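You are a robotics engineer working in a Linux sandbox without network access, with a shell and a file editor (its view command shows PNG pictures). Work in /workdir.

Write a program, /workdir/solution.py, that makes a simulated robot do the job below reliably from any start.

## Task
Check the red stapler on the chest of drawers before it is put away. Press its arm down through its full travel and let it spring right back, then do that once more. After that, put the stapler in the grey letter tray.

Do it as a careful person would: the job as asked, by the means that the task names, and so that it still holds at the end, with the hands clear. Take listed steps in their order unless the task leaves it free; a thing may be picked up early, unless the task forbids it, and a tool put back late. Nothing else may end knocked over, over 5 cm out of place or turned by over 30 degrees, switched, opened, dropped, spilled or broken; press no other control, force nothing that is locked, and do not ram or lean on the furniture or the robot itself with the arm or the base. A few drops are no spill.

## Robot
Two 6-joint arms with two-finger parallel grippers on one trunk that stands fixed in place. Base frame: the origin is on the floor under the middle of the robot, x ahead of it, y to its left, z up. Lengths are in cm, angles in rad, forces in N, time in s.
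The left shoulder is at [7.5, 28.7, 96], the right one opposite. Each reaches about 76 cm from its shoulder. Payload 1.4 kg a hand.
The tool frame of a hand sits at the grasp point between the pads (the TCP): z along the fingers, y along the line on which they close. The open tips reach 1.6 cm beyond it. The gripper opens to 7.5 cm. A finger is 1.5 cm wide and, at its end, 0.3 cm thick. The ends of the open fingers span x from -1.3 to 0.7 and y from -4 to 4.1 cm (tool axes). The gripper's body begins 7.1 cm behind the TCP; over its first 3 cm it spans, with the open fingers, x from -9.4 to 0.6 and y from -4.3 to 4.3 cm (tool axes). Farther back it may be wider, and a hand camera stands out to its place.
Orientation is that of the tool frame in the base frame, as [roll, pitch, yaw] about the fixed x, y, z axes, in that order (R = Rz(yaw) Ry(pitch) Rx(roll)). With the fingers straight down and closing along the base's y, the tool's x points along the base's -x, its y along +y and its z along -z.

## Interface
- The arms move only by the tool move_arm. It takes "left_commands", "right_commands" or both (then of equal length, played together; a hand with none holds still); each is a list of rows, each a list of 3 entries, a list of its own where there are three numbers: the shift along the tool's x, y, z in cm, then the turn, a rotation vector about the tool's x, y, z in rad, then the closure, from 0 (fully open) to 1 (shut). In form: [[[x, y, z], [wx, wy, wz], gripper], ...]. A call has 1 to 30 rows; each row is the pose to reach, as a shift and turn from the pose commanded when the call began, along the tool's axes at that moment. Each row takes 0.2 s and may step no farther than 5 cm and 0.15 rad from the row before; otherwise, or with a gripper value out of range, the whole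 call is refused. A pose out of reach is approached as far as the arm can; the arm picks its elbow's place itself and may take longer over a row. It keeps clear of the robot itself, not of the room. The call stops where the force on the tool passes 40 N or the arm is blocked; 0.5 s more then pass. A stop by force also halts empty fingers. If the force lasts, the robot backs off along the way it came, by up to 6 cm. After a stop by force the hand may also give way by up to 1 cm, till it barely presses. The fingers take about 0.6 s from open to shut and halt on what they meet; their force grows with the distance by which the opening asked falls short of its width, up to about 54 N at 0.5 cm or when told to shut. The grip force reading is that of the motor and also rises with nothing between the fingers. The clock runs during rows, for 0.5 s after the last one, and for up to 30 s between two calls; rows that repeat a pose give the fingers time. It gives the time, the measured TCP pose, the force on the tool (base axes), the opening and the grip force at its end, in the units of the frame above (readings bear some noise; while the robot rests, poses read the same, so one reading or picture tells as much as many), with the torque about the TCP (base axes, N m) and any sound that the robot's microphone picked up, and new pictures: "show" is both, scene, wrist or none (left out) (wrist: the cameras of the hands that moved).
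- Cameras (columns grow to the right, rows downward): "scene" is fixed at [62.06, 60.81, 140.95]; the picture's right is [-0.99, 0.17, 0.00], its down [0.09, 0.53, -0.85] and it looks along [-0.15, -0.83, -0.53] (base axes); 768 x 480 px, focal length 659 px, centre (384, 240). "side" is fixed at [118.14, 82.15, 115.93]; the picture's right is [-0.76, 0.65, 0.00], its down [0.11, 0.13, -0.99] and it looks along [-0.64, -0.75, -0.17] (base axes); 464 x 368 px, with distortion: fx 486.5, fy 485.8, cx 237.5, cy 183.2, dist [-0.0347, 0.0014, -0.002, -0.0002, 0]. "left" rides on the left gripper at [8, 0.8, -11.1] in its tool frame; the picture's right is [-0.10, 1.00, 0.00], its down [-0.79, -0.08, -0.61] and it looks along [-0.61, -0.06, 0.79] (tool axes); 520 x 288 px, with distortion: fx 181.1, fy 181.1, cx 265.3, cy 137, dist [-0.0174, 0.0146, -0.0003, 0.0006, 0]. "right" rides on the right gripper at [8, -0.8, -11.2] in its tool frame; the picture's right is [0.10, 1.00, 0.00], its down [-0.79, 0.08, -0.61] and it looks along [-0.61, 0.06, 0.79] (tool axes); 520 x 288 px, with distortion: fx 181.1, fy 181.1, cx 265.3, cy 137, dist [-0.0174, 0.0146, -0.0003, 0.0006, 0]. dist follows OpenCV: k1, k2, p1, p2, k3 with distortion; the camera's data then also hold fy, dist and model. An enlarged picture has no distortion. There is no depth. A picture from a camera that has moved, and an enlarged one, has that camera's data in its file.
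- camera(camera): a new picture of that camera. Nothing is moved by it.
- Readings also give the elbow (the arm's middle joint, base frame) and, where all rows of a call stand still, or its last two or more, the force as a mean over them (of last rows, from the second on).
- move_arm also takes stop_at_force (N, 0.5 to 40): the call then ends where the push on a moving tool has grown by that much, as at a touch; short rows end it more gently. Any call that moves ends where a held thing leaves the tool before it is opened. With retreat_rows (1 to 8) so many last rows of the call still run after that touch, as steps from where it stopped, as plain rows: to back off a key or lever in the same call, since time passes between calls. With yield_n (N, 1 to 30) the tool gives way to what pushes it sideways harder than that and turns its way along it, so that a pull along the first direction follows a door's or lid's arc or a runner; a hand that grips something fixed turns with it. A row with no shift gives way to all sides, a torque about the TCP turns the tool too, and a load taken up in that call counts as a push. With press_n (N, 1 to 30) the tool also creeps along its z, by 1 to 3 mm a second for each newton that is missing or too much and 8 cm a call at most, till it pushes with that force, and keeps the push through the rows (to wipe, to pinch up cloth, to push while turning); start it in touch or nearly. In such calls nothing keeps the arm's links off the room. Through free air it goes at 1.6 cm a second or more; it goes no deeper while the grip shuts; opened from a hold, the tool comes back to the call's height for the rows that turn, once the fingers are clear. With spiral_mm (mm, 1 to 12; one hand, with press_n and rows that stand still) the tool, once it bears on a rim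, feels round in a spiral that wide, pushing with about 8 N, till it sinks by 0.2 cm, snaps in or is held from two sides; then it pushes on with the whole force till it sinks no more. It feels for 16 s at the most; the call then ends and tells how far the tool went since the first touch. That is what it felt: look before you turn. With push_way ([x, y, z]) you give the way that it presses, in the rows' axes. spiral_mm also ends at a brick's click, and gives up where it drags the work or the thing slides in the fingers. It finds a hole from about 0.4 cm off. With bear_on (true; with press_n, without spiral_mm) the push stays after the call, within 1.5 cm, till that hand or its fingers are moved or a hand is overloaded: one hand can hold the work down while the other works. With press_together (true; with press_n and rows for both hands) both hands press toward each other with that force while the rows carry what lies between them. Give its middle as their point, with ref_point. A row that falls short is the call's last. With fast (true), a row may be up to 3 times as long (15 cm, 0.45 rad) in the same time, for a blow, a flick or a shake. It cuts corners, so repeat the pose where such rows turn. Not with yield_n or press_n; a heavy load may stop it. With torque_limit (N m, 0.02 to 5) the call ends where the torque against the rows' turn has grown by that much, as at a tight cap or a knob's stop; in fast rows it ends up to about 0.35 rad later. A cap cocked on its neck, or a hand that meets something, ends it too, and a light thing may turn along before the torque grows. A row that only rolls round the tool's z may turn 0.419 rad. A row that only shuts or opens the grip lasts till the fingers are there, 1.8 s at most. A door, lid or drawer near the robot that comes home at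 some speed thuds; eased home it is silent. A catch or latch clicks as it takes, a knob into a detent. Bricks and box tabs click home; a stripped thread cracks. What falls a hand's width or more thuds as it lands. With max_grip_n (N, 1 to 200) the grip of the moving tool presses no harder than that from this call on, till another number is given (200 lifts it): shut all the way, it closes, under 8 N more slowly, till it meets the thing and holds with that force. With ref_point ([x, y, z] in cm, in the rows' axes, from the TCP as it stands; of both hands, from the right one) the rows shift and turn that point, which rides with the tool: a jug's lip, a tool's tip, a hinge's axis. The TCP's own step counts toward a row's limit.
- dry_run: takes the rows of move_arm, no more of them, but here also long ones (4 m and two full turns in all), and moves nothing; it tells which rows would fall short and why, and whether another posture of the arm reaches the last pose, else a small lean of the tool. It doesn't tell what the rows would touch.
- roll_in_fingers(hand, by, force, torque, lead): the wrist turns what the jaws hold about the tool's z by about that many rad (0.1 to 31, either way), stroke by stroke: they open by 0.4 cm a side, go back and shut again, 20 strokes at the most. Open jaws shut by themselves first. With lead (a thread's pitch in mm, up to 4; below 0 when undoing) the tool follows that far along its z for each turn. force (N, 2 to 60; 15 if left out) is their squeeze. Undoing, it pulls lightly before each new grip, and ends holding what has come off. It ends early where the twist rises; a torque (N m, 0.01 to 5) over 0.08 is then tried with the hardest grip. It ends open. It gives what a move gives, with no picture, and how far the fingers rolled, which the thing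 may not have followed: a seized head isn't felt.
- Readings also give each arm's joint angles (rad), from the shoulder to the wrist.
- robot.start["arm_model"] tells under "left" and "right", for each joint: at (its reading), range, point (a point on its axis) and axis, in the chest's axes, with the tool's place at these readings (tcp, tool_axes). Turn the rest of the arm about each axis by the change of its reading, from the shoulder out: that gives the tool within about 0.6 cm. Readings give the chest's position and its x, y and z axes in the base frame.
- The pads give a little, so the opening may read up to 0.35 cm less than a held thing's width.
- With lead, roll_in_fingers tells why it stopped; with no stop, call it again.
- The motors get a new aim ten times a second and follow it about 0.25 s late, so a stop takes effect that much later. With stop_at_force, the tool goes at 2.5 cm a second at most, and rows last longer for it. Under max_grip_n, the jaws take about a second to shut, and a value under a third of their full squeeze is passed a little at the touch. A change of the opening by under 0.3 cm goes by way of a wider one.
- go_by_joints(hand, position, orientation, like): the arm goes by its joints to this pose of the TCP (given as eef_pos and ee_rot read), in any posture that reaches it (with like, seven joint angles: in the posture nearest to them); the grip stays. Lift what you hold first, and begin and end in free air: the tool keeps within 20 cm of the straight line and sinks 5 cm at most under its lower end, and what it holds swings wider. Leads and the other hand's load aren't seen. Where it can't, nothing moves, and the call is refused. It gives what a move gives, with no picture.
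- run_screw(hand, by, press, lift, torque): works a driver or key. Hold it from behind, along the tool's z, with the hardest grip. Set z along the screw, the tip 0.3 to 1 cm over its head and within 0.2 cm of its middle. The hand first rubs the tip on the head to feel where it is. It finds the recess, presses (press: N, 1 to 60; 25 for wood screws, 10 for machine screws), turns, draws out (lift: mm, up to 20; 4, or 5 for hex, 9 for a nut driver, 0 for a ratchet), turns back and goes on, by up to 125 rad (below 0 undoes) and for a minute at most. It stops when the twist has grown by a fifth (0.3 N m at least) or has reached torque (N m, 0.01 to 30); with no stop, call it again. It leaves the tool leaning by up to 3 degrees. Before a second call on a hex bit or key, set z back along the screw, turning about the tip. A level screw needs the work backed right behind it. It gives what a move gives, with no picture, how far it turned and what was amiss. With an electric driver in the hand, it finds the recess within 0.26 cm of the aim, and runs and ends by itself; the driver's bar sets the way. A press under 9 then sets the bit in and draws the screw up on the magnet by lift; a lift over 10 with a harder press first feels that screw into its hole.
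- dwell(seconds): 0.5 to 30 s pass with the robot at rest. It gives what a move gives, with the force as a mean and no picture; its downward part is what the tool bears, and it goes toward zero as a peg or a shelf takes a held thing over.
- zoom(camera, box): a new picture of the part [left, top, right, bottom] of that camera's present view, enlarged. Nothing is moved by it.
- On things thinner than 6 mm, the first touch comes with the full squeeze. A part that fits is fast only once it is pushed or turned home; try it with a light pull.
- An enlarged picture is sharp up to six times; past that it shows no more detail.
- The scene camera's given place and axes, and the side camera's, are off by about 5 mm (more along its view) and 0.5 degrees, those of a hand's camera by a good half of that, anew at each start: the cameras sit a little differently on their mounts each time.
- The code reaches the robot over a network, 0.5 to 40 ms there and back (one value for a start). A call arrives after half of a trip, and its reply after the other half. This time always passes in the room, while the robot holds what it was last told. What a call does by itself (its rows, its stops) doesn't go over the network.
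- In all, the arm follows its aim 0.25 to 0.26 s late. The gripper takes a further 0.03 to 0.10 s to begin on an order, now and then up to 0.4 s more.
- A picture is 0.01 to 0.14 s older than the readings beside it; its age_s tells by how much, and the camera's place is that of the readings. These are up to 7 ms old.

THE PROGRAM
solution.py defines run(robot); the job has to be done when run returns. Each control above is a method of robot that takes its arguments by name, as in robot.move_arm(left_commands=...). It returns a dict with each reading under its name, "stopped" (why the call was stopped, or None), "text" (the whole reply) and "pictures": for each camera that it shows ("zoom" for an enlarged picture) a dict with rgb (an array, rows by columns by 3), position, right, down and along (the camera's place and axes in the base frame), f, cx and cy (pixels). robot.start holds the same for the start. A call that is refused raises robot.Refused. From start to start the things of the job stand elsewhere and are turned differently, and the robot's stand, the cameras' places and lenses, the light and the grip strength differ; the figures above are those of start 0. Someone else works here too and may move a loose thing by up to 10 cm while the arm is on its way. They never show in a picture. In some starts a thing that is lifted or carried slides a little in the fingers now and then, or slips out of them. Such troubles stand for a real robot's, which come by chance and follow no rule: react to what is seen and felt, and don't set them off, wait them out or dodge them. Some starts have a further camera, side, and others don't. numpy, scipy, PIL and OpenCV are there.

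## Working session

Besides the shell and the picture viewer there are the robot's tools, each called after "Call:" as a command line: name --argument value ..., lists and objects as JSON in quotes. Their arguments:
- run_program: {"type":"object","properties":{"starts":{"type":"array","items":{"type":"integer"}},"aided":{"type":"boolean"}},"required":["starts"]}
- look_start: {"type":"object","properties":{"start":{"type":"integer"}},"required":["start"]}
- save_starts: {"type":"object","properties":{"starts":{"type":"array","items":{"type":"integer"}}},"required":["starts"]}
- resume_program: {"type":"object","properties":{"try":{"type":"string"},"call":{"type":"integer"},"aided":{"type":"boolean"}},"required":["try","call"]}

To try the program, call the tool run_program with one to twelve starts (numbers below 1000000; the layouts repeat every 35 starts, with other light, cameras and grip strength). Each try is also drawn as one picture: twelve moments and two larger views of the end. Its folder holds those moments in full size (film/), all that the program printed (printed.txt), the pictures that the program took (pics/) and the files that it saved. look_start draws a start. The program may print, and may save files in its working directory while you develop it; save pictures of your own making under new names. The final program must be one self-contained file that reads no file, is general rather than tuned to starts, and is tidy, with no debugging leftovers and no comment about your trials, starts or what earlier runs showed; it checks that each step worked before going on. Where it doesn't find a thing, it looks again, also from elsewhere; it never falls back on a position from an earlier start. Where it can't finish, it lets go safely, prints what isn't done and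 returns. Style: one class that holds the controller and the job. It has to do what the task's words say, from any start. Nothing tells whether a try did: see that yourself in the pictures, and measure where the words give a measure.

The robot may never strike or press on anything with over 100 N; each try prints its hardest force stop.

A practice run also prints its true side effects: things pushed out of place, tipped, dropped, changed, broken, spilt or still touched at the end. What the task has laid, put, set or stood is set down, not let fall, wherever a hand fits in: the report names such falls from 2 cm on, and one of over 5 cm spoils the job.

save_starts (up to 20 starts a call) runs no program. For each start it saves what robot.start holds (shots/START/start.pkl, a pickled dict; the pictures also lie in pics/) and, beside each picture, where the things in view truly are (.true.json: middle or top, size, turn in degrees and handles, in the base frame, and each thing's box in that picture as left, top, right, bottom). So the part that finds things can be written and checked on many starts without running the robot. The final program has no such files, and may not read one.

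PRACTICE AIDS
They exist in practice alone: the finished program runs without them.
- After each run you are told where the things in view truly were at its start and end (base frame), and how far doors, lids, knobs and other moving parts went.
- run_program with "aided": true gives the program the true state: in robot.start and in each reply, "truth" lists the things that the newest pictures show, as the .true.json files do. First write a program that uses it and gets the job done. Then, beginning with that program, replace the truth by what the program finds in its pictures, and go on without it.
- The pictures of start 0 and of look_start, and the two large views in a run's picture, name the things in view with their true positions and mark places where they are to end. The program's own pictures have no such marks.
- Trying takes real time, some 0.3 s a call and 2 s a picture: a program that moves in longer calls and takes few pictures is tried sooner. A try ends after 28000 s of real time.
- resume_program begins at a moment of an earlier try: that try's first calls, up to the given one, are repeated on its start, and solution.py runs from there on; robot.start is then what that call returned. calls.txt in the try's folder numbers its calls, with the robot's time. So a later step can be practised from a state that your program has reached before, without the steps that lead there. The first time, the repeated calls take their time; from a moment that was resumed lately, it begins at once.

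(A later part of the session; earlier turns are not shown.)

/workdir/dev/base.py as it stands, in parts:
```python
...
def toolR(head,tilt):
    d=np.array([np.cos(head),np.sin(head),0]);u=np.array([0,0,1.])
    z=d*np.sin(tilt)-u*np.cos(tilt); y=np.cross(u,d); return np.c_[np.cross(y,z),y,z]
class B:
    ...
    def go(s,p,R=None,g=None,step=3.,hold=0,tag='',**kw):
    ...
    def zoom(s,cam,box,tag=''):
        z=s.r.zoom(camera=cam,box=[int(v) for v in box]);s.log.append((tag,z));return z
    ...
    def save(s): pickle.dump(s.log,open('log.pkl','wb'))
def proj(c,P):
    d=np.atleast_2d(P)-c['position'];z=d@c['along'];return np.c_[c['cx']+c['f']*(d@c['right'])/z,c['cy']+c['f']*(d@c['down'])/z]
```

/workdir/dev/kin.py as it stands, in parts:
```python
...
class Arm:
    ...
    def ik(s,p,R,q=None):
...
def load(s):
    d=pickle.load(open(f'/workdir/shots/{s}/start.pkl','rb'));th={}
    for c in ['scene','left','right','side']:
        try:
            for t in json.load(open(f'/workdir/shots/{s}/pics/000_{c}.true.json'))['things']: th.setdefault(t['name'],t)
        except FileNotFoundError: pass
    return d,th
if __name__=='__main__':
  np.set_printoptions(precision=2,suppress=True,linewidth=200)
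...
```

```bash
cd /workdir; ls runs/003_start2 runs/003_start2/pics | head -30; head -c 1500 runs/003_start2/printed.txt; grep -E "^(low|shut|dn)" runs/003_start2/printed.txt | head -8; head -8 runs/003_start2/calls.txt | cut -c1-200
```

```text
runs/003_start2:
calls.txt
film
film.png
log.pkl
pics
printed.txt
solution.py

runs/003_start2/pics:
000_left.json
000_left.png
000_right.json
000_right.png
000_scene.json
000_scene.png
000_side.json
000_side.png
001_zoom.json
001_zoom.png
002_zoom.json
002_zoom.png
003_left.json
003_left.png
003_scene.json
003_scene.png
004_zoom.json
004_zoom.png
005_left.json
005_left.png
{'position': array([ 78.81,  32.7 , 152.27]), 'right': array([-0.78,  0.63,  0.  ]), 'down': array([ 0.47,  0.58, -0.66]), 'along': array([-0.42, -0.52, -0.75]), 'f': 2782.5, 'cx': 405.1, 'cy': -424.6, 'age_s': 0.069, 'rgb': (480, 768, 3)} ['stopped', 'text', '4.22 times; it has an f, cx and cy of its own', 'truth', 'pictures'] 4.22 times; it has an f, cx and cy of its own
{'position': array([ 88.63,  92.77, 116.19]), 'right': array([-0.91,  0.41,  0.  ]), 'down': array([ 0.07,  0.15, -0.99]), 'along': array([-0.4 , -0.9 , -0.17]), 'f': 2142.5, 'cx': 377.8, 'cy': -179.8, 'age_s': 0.072, 'rgb': (374, 464, 3)} ['stopped', 'text', '4.40 times; it has an f, cx and cy of its own', 'truth', 'pictures'] 4.40 times; it has an f, cx and cy of its own
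high t 2.7 cmd [52.7  6.2 97.6] err [-0.32  0.23  0.4 ] [0.19 0.1  0.22] F [0.3, -0.6, 1.9] w 7.5 None (-0.0, [55.8, 3.4, 84.1])
time: 2.7
left_eef_pos: [52.38, 6.43, 98.0]
left_ee_rot: [3.14, 0.52, 2.429]
left_wrist_force: [0.3, -0.6, 1.9]
left_wrist_torque: [0.08, 0.09, 0.11]
left_grip_width: 7.5
left_gripper_force: 0.0
left_joint angles: [0.449, 0.724, 0.0, 0.874, 1.038, 1.443, -0.23]
left_elbow: [23.59, 21.5, 115.8]
right_eef_pos: [25.51, -9.85, 102.12]
right_ee_rot: [-3.138, 0.003, -3.138]
right_wrist_force: [0.2, -0.8, 0.1]
right_wrist_torque: [-0.02, 0.01, -0.01]
right_grip_width: 7.5
right_gripper_force: 0.0
right_joint angles: [0.703, 0.166, 0.0, 1.48, 1.494, 1.574, 0.7]
right_elbow: [10.9, -25.92, 122.0]
left joints allow a turnlow t 3.9 cmd [52.7  6.2 90.6] err [ 0.09 -0.07  0.7 ] [-0.15 -0.66  0.08] F [4.2, -2.8, 3.2] w 7.5 None (-0.0, [55.8, 3.4, 84.1])
shut t 5.5 cmd [52.17  6.66 90.81] err [-0.08 -0.09 -0.7 ] [0.45 0.79 0.18] F [5.8, -3.5, 0.4] w 0.0 None (-0.0, [55.8, 3.4, 84.1])
dn t 6.6 cmd [52.17  6.66 90.31] err [-0.09 -0.07 -0.45] [0.41 0.6  0.24] F [4.3, -2.2, 0.1] w 0.0 None (-0.0, [55.8, 3.4, 84.1])
dn t 7.8 cmd [52.17  6.66 89.81] err [-0.12 -0.1  -0.34] [0.26 0.42 0.18] F [3.0, -2.9, 1.3] w 0.0 None (-0.0, [55.8, 3.4, 84.1])
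dn t 8.9 cmd [52.17  6.66 89.31] err [-0.02 -0.14 -0.03] [0.16 0.14 0.19] F [3.0, -2.3, 0.3] w 0.0 None (-0.0, [55.8, 3.4, 84.1])
dn t 10.0 cmd [52.17  6.66 88.81] err [-0.02 -0.15  0.12] [ 0.01 -0.11  0.16] F [1.9, -0.4, 1.5] w 0.0 None (-0.0, [55.8, 3.4, 84.1])
dn t 11.2 cmd [52.17  6.66 88.31] err [-0.13 -0.12  0.19] [ 0.08 -0.03  0.16] F [2.3, -1.0, 1.3] w 0.0 None (-0.0, [55.8, 3.4, 84.1])
dn t 12.3 cmd [52.17  6.66 87.81] err [-0.07 -0.13  0.46] [-0.07 -0.2   0.16] F [1.5, -0.5, 1.1] w 0.0 None (-0.0, [55.8, 3.4, 84.1])
1 0.0 s zoom
2 0.1 s zoom
3 2.7 s move_arm
4 2.8 s zoom
5 3.9 s move_arm
6 5.5 s move_arm
7 5.5 s zoom
8 6.6 s move_arm
```

View /workdir/runs/003_start2/film.png

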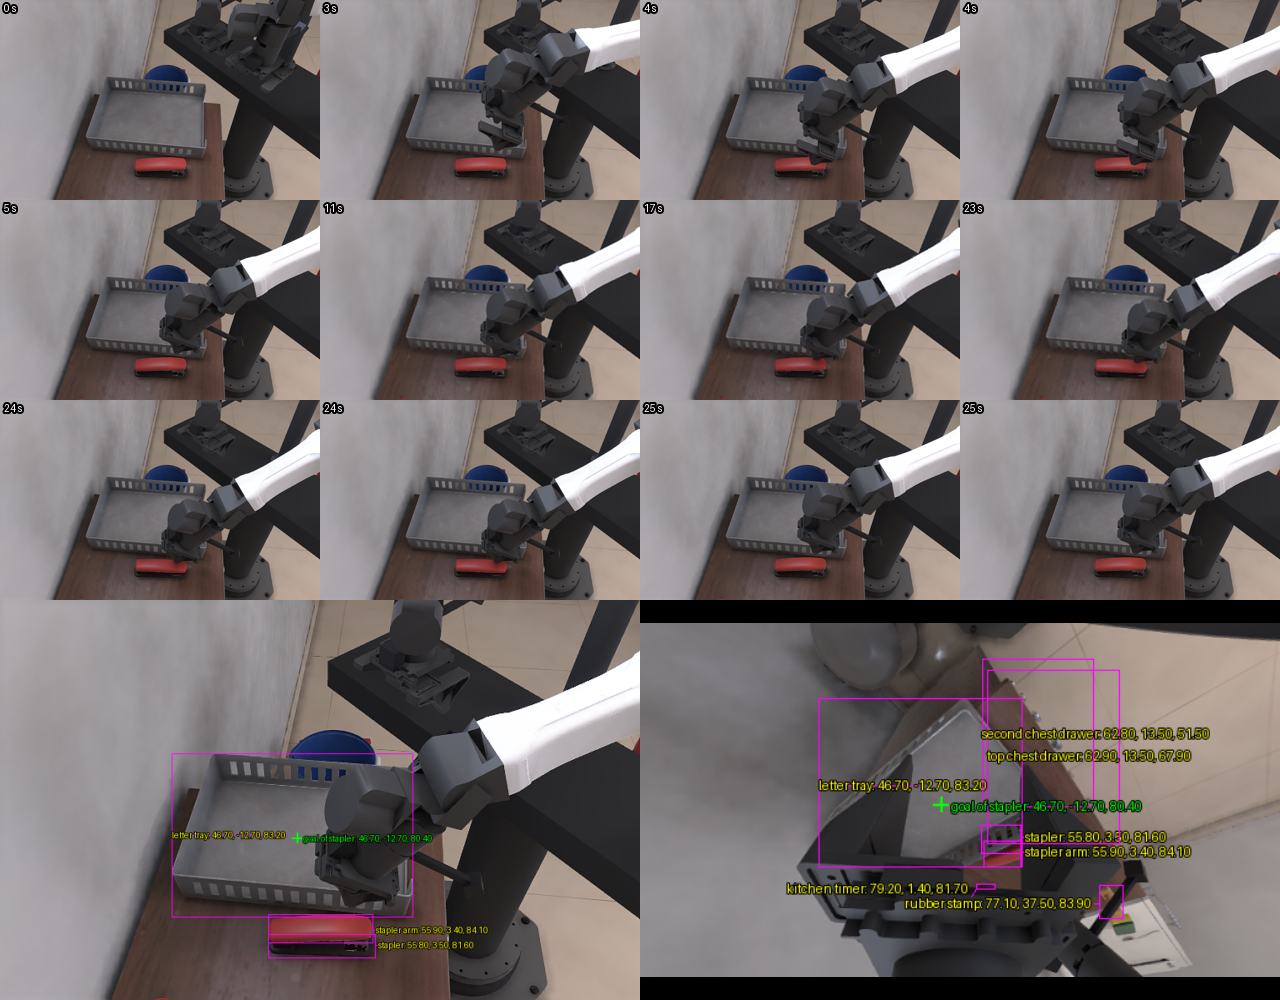

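```bash
cd /workdir; cat > dev/sheet.py <<'E'
import sys,cv2,numpy as np
def sheet(files,out,cols=3,w=520,h=300):
    ims=[]
    for f in files:
        im=cv2.imread(f) if isinstance(f,str) else f
        k=min(w/im.shape[1],h/im.shape[0]);im=cv2.resize(im,None,fx=k,fy=k,interpolation=cv2.INTER_AREA if k<1 else cv2.INTER_CUBIC)
        o=np.zeros((h,w,3),np.uint8);o[:im.shape[0],:im.shape[1]]=im[:h,:w]
        if isinstance(f,str): cv2.putText(o,f.split('/')[-1][:-4],(4,14),0,.45,(0,255,255),1)
        ims.append(o)
    while len(ims)%cols: ims.append(ims[0]*0)
    cv2.imwrite(out,np.vstack([np.hstack(ims[i:i+cols]) for i in range(0,len(ims),cols)]))
if __name__=='__main__': sheet(sys.argv[2:],'/workdir/pics/a.png',int(sys.argv[1]))
E
cd runs/003_start2/pics; python3 /workdir/dev/sheet.py 3 001_zoom.png 002_zoom.png 003_left.png 004_zoom.png 005_left.png 006_left.png 007_zoom.png 017_left.png 023_left.png
```

```text
(no output)
```

View /workdir/pics/a.png

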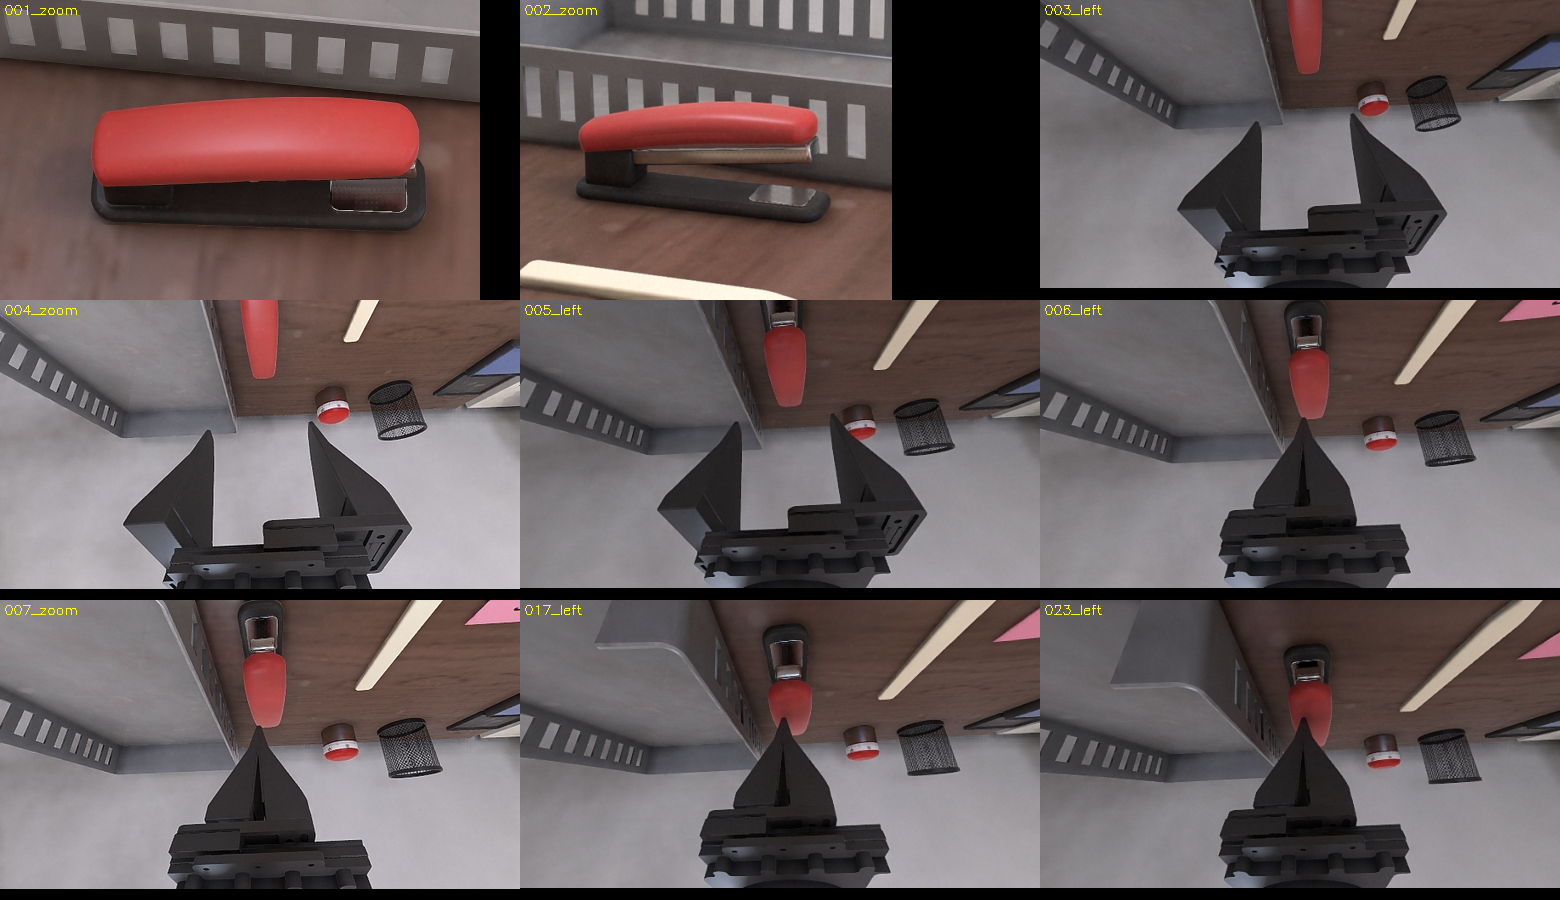

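```bash
cd /workdir/dev; python3 - <<'E'
from kin import *
np.set_printoptions(precision=1,suppress=True)
for s in range(35):
    d,th=load(s);st=th['stapler'];tr=th['letter tray']
    y=np.radians(st['yaw']);u=np.array([np.cos(y),np.sin(y)]);u*=np.sign(u[0])
    ty=np.radians(tr['yaw']);T=np.array([[np.cos(ty),-np.sin(ty)],[np.sin(ty),np.cos(ty)]])
    P=np.array(st['centre'][:2])+np.array([-17,-13,-7,-3,0,7])[:,None]*u
    L=np.abs((P-tr['centre'][:2])@T)-[12.75,17.25]
    print(s,np.linalg.norm(np.maximum(L,0),axis=1),d['right_eef_pos'],d['left_ee_rot'],d['pictures']['side']['position'],d['pictures']['side']['rgb'].shape[:2],d['pictures']['left']['f'],d['pictures']['left']['rgb'].shape[:2])
E
```

```text
0 [4.7 5.6 6.8 7.6 8.3 9.7] [25.47, -10.03, 102.11] [3.138, 0.0, 3.14] [118.1  82.2 115.9] (368, 464) 181.1 (288, 520)
1 [14.3 12.6 10.   8.2  6.9  3.8] [26.22, -7.25, 102.2] [-3.133, 0.0, 3.138] [108.1  92.7 114.1] (368, 464) 181.1 (288, 520)
2 [6.2 4.2 4.6 4.9 5.1 5.6] [25.5, -9.84, 102.12] [3.128, -0.007, 3.138] [ 88.6  92.8 116.2] (368, 464) 181.1 (288, 520)
3 [9.9 9.2 8.4 7.8 7.4 6.5] [26.23, -7.11, 102.15] [3.129, 0.0, -3.142] [ 35.5  93.6 120.4] (368, 464) 181.1 (288, 520)
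4 [4.6 4.9 5.2 5.4 5.5 5.9] [29.1, -16.15, 102.14] [3.134, -0.002, 3.137] [  8.   57.  125.7] (368, 464) 181.1 (288, 520)
5 [7.9 7.6 7.6 7.6 7.6 7.6] [29.97, -14.56, 102.16] [3.131, 0.0, -3.14] [ 46.   89.1 122.1] (368, 464) 181.1 (288, 520)
6 [5.9 2.6 3.7 5.3 6.4 9.2] [30.11, -14.25, 102.13] [-3.141, 0.011, -3.142] [113.9  85.4 130.5] (368, 464) 181.1 (288, 520)
7 [21.3 18.8 15.1 12.6 10.8  6.5] [26.41, -6.61, 102.18] [3.136, 0.002, 3.138] [ 12.2  66.  130.1] (368, 464) 181.1 (288, 520)
8 [18.3 15.6 12.7 11.   9.8  7. ] [25.23, -10.61, 102.13] [-3.133, 0.0, 3.138] [129.5  73.4 130. ] (368, 464) 181.1 (288, 520)
9 [ 9.8  7.1  4.3  6.   8.2 13.2] [39.91, -30.06, 88.52] [-3.136, 0.001, 3.14] [ -4.5 101.  119.7] (368, 464) 181.1 (288, 520)
10 [ 5.9  7.   8.5  9.6 10.3 12.1] [25.66, -9.47, 102.18] [-3.135, -0.004, 3.138] [108.5  95.9 131.5] (368, 464) 181.1 (288, 520)
11 [ 0.   0.   3.6  6.2  8.  12.4] [29.98, -14.92, 102.18] [3.133, 0.002, -3.138] [114.1  47.5 117.6] (368, 464) 181.1 (288, 520)
12 [19.5 15.7 10.4  7.4  6.1  6.5] [26.63, -5.27, 102.07] [-3.142, 0.011, 3.14] [100.7 101.9 128. ] (368, 464) 181.1 (288, 520)
13 [21.3 17.4 11.7  8.1  5.9  5.1] [39.73, -30.09, 88.49] [-3.14, -0.002, 3.14] [ 78.  100.1 141. ] (368, 464) 181.1 (288, 520)
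14 [13.7 10.1  5.5  4.4  4.1  3.2] [29.95, -14.83, 102.1] [-3.138, -0.005, 3.14] [ 56.6  69.8 125.3] (368, 464) 181.1 (288, 520)
15 [ 6.8  3.3  3.1  5.1  6.6 10.1] [25.98, -8.45, 102.14] [-3.14, 0.007, 3.138] [111.9  75.9 139.8] (368, 464) 181.1 (288, 520)
16 [13.7 10.   5.4  4.4  4.1  3.5] [24.68, -11.6, 102.05] [-3.14, 0.008, 3.138] [ 88.9  58.8 109.7] (368, 464) 181.1 (288, 520)
17 [8.6 8.1 7.6 7.4 7.2 6.7] [25.61, -8.97, 102.14] [3.14, 0.005, 3.14] [124.9  74.7 120.7] (368, 464) 181.1 (288, 520)
18 [13.6 11.   9.3  9.5  9.6  9.8] [25.01, -10.77, 102.22] [3.129, 0.003, -3.138] [ -2.8 -66.8 134.8] (368, 464) 181.1 (288, 520)
19 [6.1 5.7 6.7 7.4 7.9 9.1] [29.35, -15.69, 102.08] [3.138, -0.01, 3.137] [106.1  35.6 124.9] (368, 464) 181.1 (288, 520)
20 [15.4 11.7  7.   5.4  5.9  8. ] [39.94, -29.93, 88.46] [3.138, 0.007, 3.138] [ 48.2 108.  136.7] (368, 464) 181.1 (288, 520)
21 [15.1 13.4 11.7 10.6  9.8  7.9] [26.22, -7.82, 102.12] [-3.131, 0.002, 3.14] [128.2  74.5 117.8] (368, 464) 181.1 (288, 520)
22 [ 2.6  2.4  4.7  6.3  7.5 10.2] [25.1, -11.07, 102.16] [-3.135, -0.002, 3.142] [132.  111.9 158.7] (368, 464) 181.1 (288, 520)
23 [18.7 16.8 13.9 12.  10.5  7.1] [25.19, -10.68, 102.13] [3.128, 0.0, -3.14] [139.7 120.3 154.6] (368, 464) 181.1 (288, 520)
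24 [12.2 11.  10.8 10.7 10.6 10.3] [30.1, -14.54, 102.13] [3.138, 0.005, 3.14] [ 11.7 -70.4 122.8] (368, 464) 181.1 (288, 520)
25 [19.5 15.7 10.3  7.3  5.8  5.7] [26.42, -6.65, 102.21] [3.13, -0.004, -3.14] [ 93.1 114.6 128.1] (368, 464) 181.1 (288, 520)
26 [22.9 19.1 13.4  9.8  7.4  5.1] [29.61, -15.13, 102.15] [3.131, 0.0, -3.138] [ -6.  -77.  115.3] (368, 464) 181.1 (288, 520)
27 [16.3 13.   9.1  8.1  8.   7.6] [25.99, -8.48, 102.13] [-3.129, 0.004, 3.142] [ -0.7 -58.2 124.6] (368, 464) 181.1 (288, 520)
28 [ 8.7  8.2  7.5  7.   6.8 10.4] [24.85, -11.39, 102.08] [3.128, -0.002, -3.136] [ 71.6  88.3 111.2] (368, 464) 181.1 (288, 520)
29 [17.1 13.8 10.   9.   9.3 10.9] [30.22, -13.93, 102.19] [3.129, -0.004, -3.138] [107.5  57.5 129.4] (368, 464) 181.1 (288, 520)
30 [11.5 10.1  8.1  6.7  5.7  3.4] [24.84, -11.39, 102.1] [-3.14, 0.01, 3.14] [ 43.3  72.  114.8] (368, 464) 181.1 (288, 520)
31 [15.3 11.8  7.3  6.   5.4  4.1] [25.82, -9.19, 102.12] [-3.135, 0.003, 3.138] [-30.3 -83.3 131.7] (368, 464) 181.1 (288, 520)
32 [19.8 16.1 11.   8.3  7.   4.4] [26.22, -7.24, 102.2] [3.138, 0.004, 3.138] [ 92.9  96.7 144.5] (368, 464) 181.1 (288, 520)
33 [13.6 12.3 10.3  9.   8.   5.8] [26.0, -8.04, 102.13] [3.128, 0.0, -3.14] [100.1  72.9 113.2] (368, 464) 181.1 (288, 520)
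34 [14.8 11.7  8.6  7.3  6.4  4.2] [25.5, -9.57, 102.16] [-3.133, 0.0, 3.138] [ 54.   71.8 125.2] (368, 464) 181.1 (288, 520)
```

```bash
cd /workdir; cat dev/base.py > solution.py; cat >> solution.py <<'E'
def run(robot):
    b=B(robot)
    def zz(c,rad,tag):
        for cam in('scene','side'):
            if cam not in robot.start['pictures']: continue
            pc=robot.start['pictures'][cam];u,v=proj(pc,c)[0];r=pc['f']*rad/np.linalg.norm(c-pc['position'])
            H,W=pc['rgb'].shape[:2]
            try: b.zoom(cam,[max(0,u-r),max(0,v-r*.8),min(W,u+r),min(H,v+r*.8)],tag+cam)
            except robot.Refused as e: print(e)
    try:
        st=b.th('stapler');a=b.th('stapler arm');c=np.array(st['centre'])
        zz(c+[0,0,1],10,'z')
        yaw=np.radians(st['yaw']);h=yaw if np.cos(yaw)>0 else yaw+np.pi
        R=toolR(h,np.radians(30 if c[0]<60 else 52))
        b.go(c+[0,0,18],R,tag='high',show='both')
        c=np.array(b.th('stapler')['centre'])
        b.go(c+[0,0,9.5],R,tag='low',show='both',hold=2)
        zz(b.p-6*R[:,2],14,'h')
    finally: b.save()
E
```

```text
(no output)
```

Call:
run_program --starts '[0,4,16,28,32]' --aided true

```text
start 0: the program ran to its end; ended at 5 s after 6 calls; force stops 0; side effects: none; picture: runs/004_start0/film.png
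truly, at the start (base frame, cm): stapler arm middle [65.8, 1.5, 84.1], turned to -0.0 degrees (shut 0.0, open 9.0); stapler middle [65.9, 1.4, 81.6], turned 150.0 degrees; tray top [45.5, -8.5, 80.4], turned -132.0 degrees; letter tray middle [45.5, -8.5, 83.2], turned -132.0 degrees
truly, at the end (base frame, cm): stapler arm middle [61.8, 5.9, 84.1], turned to -0.0 degrees (shut 0.0, open 9.0); stapler middle [62.0, 5.8, 81.6], turned 142.0 degrees; tray top [45.5, -8.5, 80.4], turned -132.0 degrees; cream paper creaser middle [65.5, 11.3, 80.3], turned 138.0 degrees; letter tray middle [45.5, -8.5, 83.2], turned -132.0 degrees; top chest drawer middle [66.4, 9.9, 67.9], slid to 0.0 (shut 0.0, open 34.3); dial middle [82.7, -2.1, 84.8], turned to 0.0 degrees (shut 0.0, open 355.0); kitchen timer middle [82.7, -2.1, 81.7], turned -135.0 degrees; index card middle [69.9, 23.2, 80.1], turned -133.0 degrees; pen pot middle [91.9, 7.1, 84.9], turned 135.0 degrees; rubber stamp middle [80.5, 33.8, 83.9], turned -135.0 degrees; second chest drawer middle [66.4, 10.0, 51.5], slid to 0.0 (shut 0.0, open 34.3); ink pad middle [99.0, 22.6, 80.8], turned -135.0 degrees
truly, parts that move: stapler arm turns from 0 (shut) to 9 (open) degrees: -0 at the start, -0 to -0 on the way, -0 at the end; dial turns from 0 (shut) to 355 (open) degrees: 0 at the start, 0 to 0 on the way, 0 at the end; top chest drawer slides from 0 (shut) to 343 (open) mm: 0 at the start, 0 to 0 on the way, 0 at the end; second chest drawer slides from 0 (shut) to 343 (open) mm: 0 at the start, 0 to 0 on the way, 0 at the end
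high t 3.2 cmd [65.9  1.4 99.6] err [-3.56  0.51  1.36] [0.32 2.72 2.56] F [-9.0, 3.8, -1.9] w 7.5 None (-0.0, [65.8, 1.5, 84.1])
low t 4.8 cmd [65.9  1.4 91.1] err [-4.79  1.16 -1.3 ] [2.3  6.28 2.78] F [11.3, -6.6, 1.0] w 7.5 None (-0.0, [61.8, 5.9, 84.1])

start 4: the program ran to its end; ended at 5 s after 6 calls; force stops 0; side effects: none; picture: runs/004_start4/film.png
truly, at the start (base frame, cm): stapler arm middle [64.4, 0.0, 84.1], turned to -0.0 degrees (shut 0.0, open 9.0); stapler middle [64.5, -0.1, 81.6], turned 135.0 degrees; tray top [48.0, -9.1, 80.4], turned -138.0 degrees; letter tray middle [48.0, -9.1, 83.2], turned -138.0 degrees; cream paper creaser middle [62.7, 15.6, 80.3], turned 138.0 degrees
truly, at the end (base frame, cm): stapler arm middle [64.4, 0.0, 84.1], turned to -0.0 degrees (shut 0.0, open 9.0); stapler middle [64.5, -0.1, 81.6], turned 135.0 degrees; tray top [48.0, -9.1, 80.4], turned -138.0 degrees; letter tray middle [48.0, -9.1, 83.2], turned -138.0 degrees; cream paper creaser middle [62.7, 15.6, 80.3], turned 138.0 degrees; dial middle [79.2, 1.4, 84.8], turned to 0.0 degrees (shut 0.0, open 355.0); kitchen timer middle [79.2, 1.4, 81.7], turned -135.0 degrees; top chest drawer middle [62.9, 13.5, 67.9], slid to 0.0 (shut 0.0, open 34.3); index card middle [67.1, 27.5, 80.1], turned -133.0 degrees; pen pot middle [88.4, 10.6, 84.9], turned 135.0 degrees; rubber stamp middle [77.7, 38.1, 83.9], turned -135.0 degrees; second chest drawer middle [62.8, 13.5, 51.5], slid to 0.0 (shut 0.0, open 34.3)
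truly, parts that move: stapler arm turns from 0 (shut) to 9 (open) degrees: -0 at the start, -0 to -0 on the way, -0 at the end; dial turns from 0 (shut) to 355 (open) degrees: 0 at the start, 0 to 0 on the way, 0 at the end; top chest drawer slides from 0 (shut) to 343 (open) mm: 0 at the start, 0 to 0 on the way, 0 at the end; second chest drawer slides from 0 (shut) to 343 (open) mm: 0 at the start, 0 to 0 on the way, 0 at the end
high t 3.5 cmd [64.5 -0.1 99.6] err [-3.15  1.09 -1.42] [2.09 5.41 3.41] F [4.9, -3.8, -2.2] w 7.51 None (-0.0, [64.4, 0.0, 84.1])
low t 5.1 cmd [64.5 -0.1 91.1] err [-3.25  1.05  1.37] [0.21 1.57 3.37] F [-13.1, 6.2, -2.2] w 7.51 None (-0.0, [64.4, 0.0, 84.1])

start 16: the program ran to its end; ended at 4 s after 6 calls; force stops 0; side effects: none; picture: runs/004_start16/film.png
truly, at the start (base frame, cm): stapler arm middle [58.2, 2.9, 84.1], turned to -0.0 degrees (shut 0.0, open 9.0); stapler middle [58.3, 2.8, 81.6], turned 130.0 degrees; tray top [55.4, -18.2, 80.4], turned -135.0 degrees; letter tray middle [55.4, -18.2, 83.2], turned -135.0 degrees
truly, at the end (base frame, cm): stapler arm middle [58.2, 2.9, 84.1], turned to -0.0 degrees (shut 0.0, open 9.0); stapler middle [58.3, 2.8, 81.6], turned 130.0 degrees; tray top [55.4, -18.2, 80.4], turned -135.0 degrees; cream paper creaser middle [70.8, 9.5, 80.3], turned 138.0 degrees; letter tray middle [55.4, -18.2, 83.2], turned -135.0 degrees; top chest drawer middle [70.0, 6.4, 67.9], slid to 0.0 (shut 0.0, open 34.3); index card middle [75.2, 21.4, 80.1], turned -133.0 degrees; dial middle [86.3, -5.7, 84.8], turned to 0.0 degrees (shut 0.0, open 355.0); kitchen timer middle [86.3, -5.7, 81.7], turned -135.0 degrees; second chest drawer middle [69.9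, 6.5, 51.5], slid to 0.0 (shut 0.0, open 34.3)
truly, parts that move: stapler arm turns from 0 (shut) to 9 (open) degrees: -0 at the start, -0 to -0 on the way, -0 at the end; top chest drawer slides from 0 (shut) to 343 (open) mm: 0 at the start, 0 to 0 on the way, 0 at the end; dial turns from 0 (shut) to 355 (open) degrees: 0 at the start, 0 to 0 on the way, 0 at the end; second chest drawer slides from 0 (shut) to 343 (open) mm: 0 at the start, 0 to 0 on the way, 0 at the end
high t 2.4 cmd [58.3  2.8 99.6] err [-7.71  0.91  1.68] [ 0.8   3.37 13.75] F [-3.8, 0.7, -1.3] w 7.5 None (-0.0, [58.2, 2.9, 84.1])
low t 4.0 cmd [58.3  2.8 91.1] err [-10.09   2.1    0.74] [ 3.95  7.49 13.95] F [7.6, -5.0, 2.6] w 7.5 None (-0.0, [58.2, 2.9, 84.1])

start 28: the program ran to its end; ended at 5 s after 6 calls; force stops 0; side effects: none; picture: runs/004_start28/film.png
truly, at the start (base frame, cm): stapler arm middle [55.2, 10.8, 84.1], turned to -0.0 degrees (shut 0.0, open 9.0); stapler middle [55.1, 10.7, 81.6], turned 37.0 degrees; tray top [54.9, -16.4, 80.4], turned -46.0 degrees; letter tray middle [54.9, -16.4, 83.2], turned -46.0 degrees
truly, at the end (base frame, cm): stapler arm middle [55.2, 10.8, 84.1], turned to -0.0 degrees (shut 0.0, open 9.0); stapler middle [55.1, 10.7, 81.6], turned 37.0 degrees; tray top [54.9, -16.4, 80.4], turned -46.0 degrees; cream paper creaser middle [67.6, 13.4, 80.3], turned 138.0 degrees; index card middle [71.9, 25.2, 80.1], turned -133.0 degrees; top chest drawer middle [66.4, 9.9, 67.9], slid to 0.0 (shut 0.0, open 34.3); letter tray middle [54.9, -16.4, 83.2], turned -46.0 degrees; dial middle [82.7, -2.1, 84.8], turned to 0.0 degrees (shut 0.0, open 355.0); kitchen timer middle [82.7, -2.1, 81.7], turned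 -135.0 degrees; rubber stamp middle [82.5, 35.8, 83.9], turned -135.0 degrees; pen pot middle [91.9, 7.1, 84.9], turned 135.0 degrees; second chest drawer middle [66.4, 10.0, 51.5], slid to 0.0 (shut 0.0, open 34.3)
truly, parts that move: stapler arm turns from 0 (shut) to 9 (open) degrees: -0 at the start, -0 to -0 on the way, -0 at the end; top chest drawer slides from 0 (shut) to 343 (open) mm: 0 at the start, 0 to 0 on the way, 0 at the end; dial turns from 0 (shut) to 355 (open) degrees: 0 at the start, 0 to 0 on the way, 0 at the end; second chest drawer slides from 0 (shut) to 343 (open) mm: 0 at the start, 0 to 0 on the way, 0 at the end
high t 3.6 cmd [55.1 10.7 99.6] err [-2.93  3.24  0.1 ] [-0.84  3.44 -3.21] F [-0.6, 0.2, -0.4] w 7.5 None (-0.0, [55.2, 10.8, 84.1])
low t 5.1 cmd [55.1 10.7 91.1] err [-3.36  3.28 -1.  ] [-0.5  4.3 -3.1] F [-2.9, 1.9, -2.2] w 7.5 None (-0.0, [55.2, 10.8, 84.1])

start 32: the program ran to its end; ended at 5 s after 6 calls; force stops 0; side effects: none; picture: runs/004_start32/film.png
truly, at the start (base frame, cm): stapler arm middle [63.9, 13.5, 84.1], turned to -0.0 degrees (shut 0.0, open 9.0); stapler middle [63.9, 13.6, 81.6], turned -67.0 degrees; tray top [61.2, -11.7, 80.4], turned -135.0 degrees; letter tray middle [61.2, -11.7, 83.2], turned -135.0 degrees
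truly, at the end (base frame, cm): stapler arm middle [63.9, 13.5, 84.1], turned to -0.0 degrees (shut 0.0, open 9.0); stapler middle [63.9, 13.6, 81.6], turned -67.0 degrees; tray top [61.2, -11.7, 80.4], turned -135.0 degrees; cream paper creaser middle [76.6, 16.0, 80.3], turned 138.0 degrees; top chest drawer middle [70.0, 13.5, 67.9], slid to 0.0 (shut 0.0, open 34.3); index card middle [81.0, 27.9, 80.1], turned -133.0 degrees; letter tray middle [61.2, -11.7, 83.2], turned -135.0 degrees; dial middle [86.3, 1.4, 84.8], turned to 0.0 degrees (shut 0.0, open 355.0); kitchen timer middle [86.3, 1.4, 81.7], turned -135.0 degrees; pen pot middle [95.5, 10.6, 84.9], turned 135.0 degrees; second chest drawer middle [69.9, 13.5, 51.5], slid to 0.0 (shut 0.0, open 34.3); rubber stamp middle [91.6, 38.5, 83.9], turned -135.0 degrees; ink pad middle [102.5, 26.2, 80.8], turned -135.0 degrees
truly, parts that move: stapler arm turns from 0 (shut) to 9 (open) degrees: -0 at the start, -0 to -0 on the way, -0 at the end; dial turns from 0 (shut) to 355 (open) degrees: 0 at the start, 0 to 0 on the way, 0 at the end; top chest drawer slides from 0 (shut) to 343 (open) mm: 0 at the start, 0 to 0 on the way, 0 at the end; second chest drawer slides from 0 (shut) to 343 (open) mm: 0 at the start, 0 to 0 on the way, 0 at the end
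high t 3.5 cmd [63.9 13.6 99.6] err [-2.97  0.12  1.42] [2.27 2.2  5.4 ] F [-3.0, 1.0, 0.8] w 7.5 None (-0.0, [63.9, 13.5, 84.1])
low t 5.1 cmd [63.9 13.6 91.1] err [-3.86  0.45 -1.38] [3.15 6.01 5.21] F [-0.3, 0.1, -2.8] w 7.5 None (-0.0, [63.9, 13.5, 84.1])
```

```bash
cd /workdir/dev; python3 - <<'E'
from kin import *
np.set_printoptions(precision=2,suppress=True)
for s in (0,4,16,28,32):
    L=pickle.load(open(f'../runs/004_start{s}/log.pkl','rb'));A=Arm(L[0][1],'left')
    for t,r in L:
        if t in('high','low'):
            print(s,t,r['left_joint angles'],A.ik(*r['cmd']),[l for l in r['text'].split('\n') if not l.startswith(('left_','right_','chest','time'))])
print([k for k in r])
E
```

```text
0 high [0.456, 1.021, 0.0, 0.377, 0.881, 1.541, -0.002] (array([ 0.43,  1.22,  0.09,  0.93,  1.5 , -0.06]), False) ['left hand out of reach, approached as far as the arm can: row 13 (row 13: the arm is stretched; short by 0.7 cm and 0.017 rad)', "left joints allow a turn about the tool's z of: [2.094, -2.094]"]
0 low [0.456, 0.888, 0.0, 1.033, 0.428, 1.545, -0.002] (array([ 0.43,  1.06,  0.74,  0.44,  1.5 , -0.06]), True) ["left joints allow a turn about the tool's z of: [2.094, -2.094]"]
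4 high [0.433, 1.098, 0.0, 0.307, 0.951, 1.333, -0.176] (array([ 0.42,  1.22,  0.09,  0.96,  1.28, -0.23]), False) ['left hand out of reach, approached as far as the arm can: row 14 (row 14: the arm is stretched; short by 3.1 cm and 0.087 rad)', "left joints allow a turn about the tool's z of: [1.92, 0.0]"]
4 low [0.433, 0.859, 0.0, 1.031, 0.389, 1.333, -0.178] (array([ 0.42,  1.06,  0.72,  0.49,  1.28, -0.23]), True) ["left joints allow a turn about the tool's z of: [1.92, -2.269]"]
16 high [0.515, 0.953, 0.0, 0.298, 1.426, 1.494, -0.089] (array([ 0.45,  1.17,  0.05,  1.43,  1.36, -0.37]), False) ['left hand out of reach, approached as far as the arm can: row 9 (row 9: joint 4 at its end (1 is at the shoulder); short by 1.1 cm and 0.035 rad)', "left joints allow a turn about the tool's z of: [1.92, -2.094]"]
16 low [0.518, 0.707, 0.0, 1.114, 0.946, 1.494, -0.086] (array([ 0.45,  1.32,  0.03,  1.3 ,  1.36, -0.37]), False) ["left joints allow a turn about the tool's z of: [1.92, -2.094]"]
28 high [0.4, 0.915, 0.0, 0.421, 1.557, 1.969, 0.934] (array([0.45, 1.11, 0.1 , 1.54, 2.03, 1.03]), False) ['left hand out of reach, approached as far as the arm can: row 15 (row 15: joint 4 at its end (1 is at the shoulder); short by 1.1 cm and 0.017 rad)', "left joints allow a turn about the tool's z of: [0.0, -1.047]"]
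28 low [0.403, 0.754, 0.0, 1.098, 1.054, 1.969, 0.937] (array([0.45, 0.97, 0.69, 1.22, 2.03, 1.04]), True) ["left joints allow a turn about the tool's z of: [3.142, -1.047]"]
32 high [0.15, 1.04, 0.0, 0.278, 1.229, 0.915, -0.709] (array([ 0.13,  1.17,  0.13,  1.26,  0.82, -0.81]), False) ["left hand out of reach, approached as far as the arm can: row 14 (row 14: the arm can't take that pose from this posture; short by 0.7 cm and 0.017 rad)", "left joints allow a turn about the tool's z of: [0.0, 0.0]"]
32 low [0.147, 0.88, 0.0, 1.014, 0.724, 0.915, -0.716] (array([ 0.13,  1.07,  0.66,  0.85,  0.82, -0.81]), True) ["left joints allow a turn about the tool's z of: [1.222, -2.793]"]
['stopped', 'text', '3.33 times; it has an f, cx and cy of its own', 'truth', 'pictures']
```

```bash
cd /workdir/dev; python3 - <<'E'
from kin import *
from base import proj
from sheet import sheet
import cv2
ims=[]
for s,cam in ((0,'side'),(16,'side'),(28,'side'),(4,'side'),(32,'side'),(0,'scene')):
    L=dict(pickle.load(open(f'../runs/004_start{s}/log.pkl','rb')))
    r=L['low'];p=np.array(r['left_eef_pos']);R=Rot.from_euler('xyz',r['left_ee_rot']).as_matrix()
    c=L['h'+cam]['pictures']['zoom'];im=(255*(c['rgb'][...,::-1]/255.)**.6).astype(np.uint8).copy()
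    pts=[(8,.8,-11.1)]+[(x,k*y,z) for k in(1,-1) for x,y,z in[(.7,3.75,1.6),(-1.3,3.75,1.6),(.6,6,-6.3),(-9.4,4.3,-7.1)]]+[(-4.4,0,-16.6)]
    for uv in proj(c,p+np.array(pts)@R.T): cv2.circle(im,tuple(int(v) for v in uv),3,(0,255,0),-1)
    ims.append(im);print(c['f']/np.linalg.norm(p-c['position']),im.shape)
sheet(ims,'../pics/a.png',3,500,400)
E
```

```text
16.0992930642821 (374, 464, 3)
15.191532132839843 (374, 464, 3)
17.221181879680575 (374, 464, 3)
15.91254029683088 (374, 464, 3)
15.500391871258248 (374, 464, 3)
20.31188383320554 (480, 768, 3)
```

View /workdir/pics/a.png

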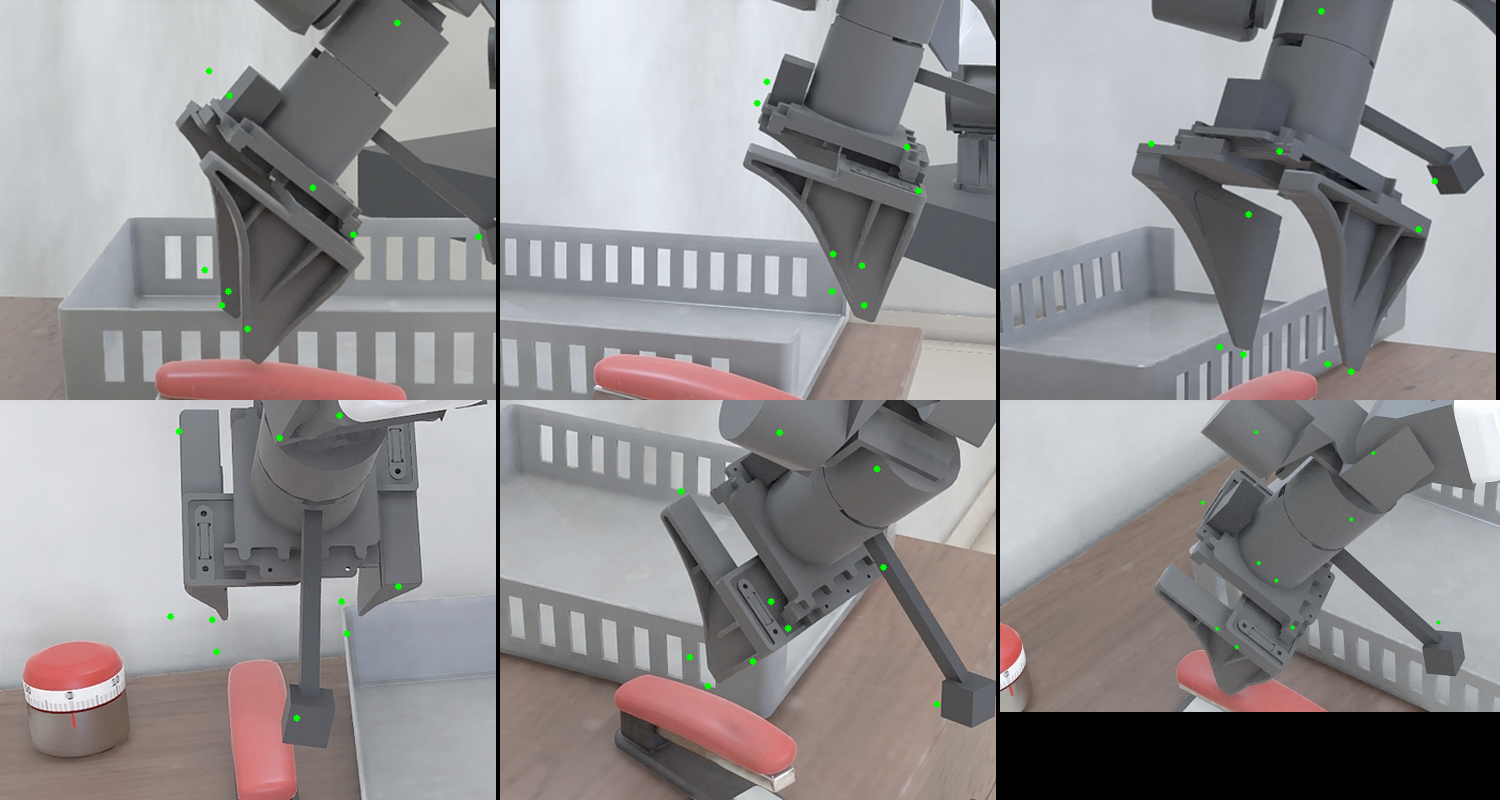

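```bash
cd /workdir/dev; python3 - <<'E'
from kin import *
from base import proj
from sheet import sheet
import cv2
ims=[]
def red(rgb):
    f=cv2.GaussianBlur(rgb.astype(np.float32),(0,0),.8)
    return (f[...,0]-np.maximum(f[...,1],f[...,2]))/(f[...,0]+12)
def show(rgb):
    r=red(rgb);o=cv2.applyColorMap(np.clip(r/.8*255,0,255).astype(np.uint8),cv2.COLORMAP_TURBO)
    return o
for s,cam in ((28,'scene'),(29,'scene'),(12,'scene'),(22,'side'),(31,'side'),(18,'side')):
    d,th=load(s);ims.append(show(d['pictures'][cam]['rgb']))
for s in (0,16,28):
    L=dict(pickle.load(open(f'../runs/004_start{s}/log.pkl','rb')))
    ims.append(show(L['low']['pictures']['left']['rgb']))
for s in (0,16,4):
    L=dict(pickle.load(open(f'../runs/004_start{s}/log.pkl','rb')))
    ims.append(show(L['zside']['pictures']['zoom']['rgb']))
sheet(ims,'../pics/a.png',3,400,250)
for s in range(35):
    d,th=load(s);o=[]
    for cam in('scene','side'):
        c=d['pictures'][cam];r=red(c['rgb']);u,v=proj(c,np.array(th['stapler']['centre'])+[0,0,3.2])[0].astype(int)
        w=r[max(0,v-35):v+35,max(0,u-50):u+50];h=np.histogram(w,np.arange(.2,.85,.05))[0]
        o.append(''.join(' .:-=+*#%@'[min(9,int(np.sqrt(x)/3))] for x in h))
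    print(s,'|'.join(o),end=' || ' if s%3<2 else '\n')
E
```

```text
0 ---=+#@%    |-:::--+=     || 1 #--=*#@@:   |--:-:==+     || 2 #-:-+*@@+   |@=:-:==+    
3 *--=*#@@.   |:::-=++::.   || 4 =----=#@.   |=::::=#-     || 5 *---++@@:   |:::-=++-    
6 @---+*%@=   |:::-===.     || 7 -::-=+@=    |-::--+%=.    || 8 *-:=**@@.   |::::-++:    
9 ---=+#@#    |-::-=-=-..   || 10 ---=+#@+    |-::-=++:     || 11 -::-=+*-    |:::::++.    
12 ---*#%@*    |:::-==+.     || 13 =-=++#@=    |=:::-=+-     || 14 @-:--=+@-   |:-==+##=    
15 %-=*##@+    |#:::=+*.     || 16 @-:---#@:   |----=*%+     || 17 =-:=#%@@    |:::==+.     
18 #---=+#*    |@+:::-+=.    || 19 -:==*%+     |+---+*@=     || 20 ::++*%@-    |::::-==:    
21 +-:=+#@@-   |-::::=+=     || 22 --:=+#@@    |:::::-=::    || 23 #--=+#@*    |+::::--.    
24 =:-++#@@:   |%-:-:-*=     || 25 -:::--*=    |-:::----     || 26 @--==+%@    |-:::::=     
27 =:-+*#@@.   |@=-:--+=.    || 28 -::-=*+-    |:::-===.     || 29 ::::--#-    |@-::-=*-    
30 @-:::-*+.:. |-:--=*#-     || 31 --=+*%@=    |=::.:::.     || 32 @---**@@.   |::::-=*:    
33 =:--=+%=    |:::-=+=      || 34 ----+*@%    |=:-=+*%*     || 
```

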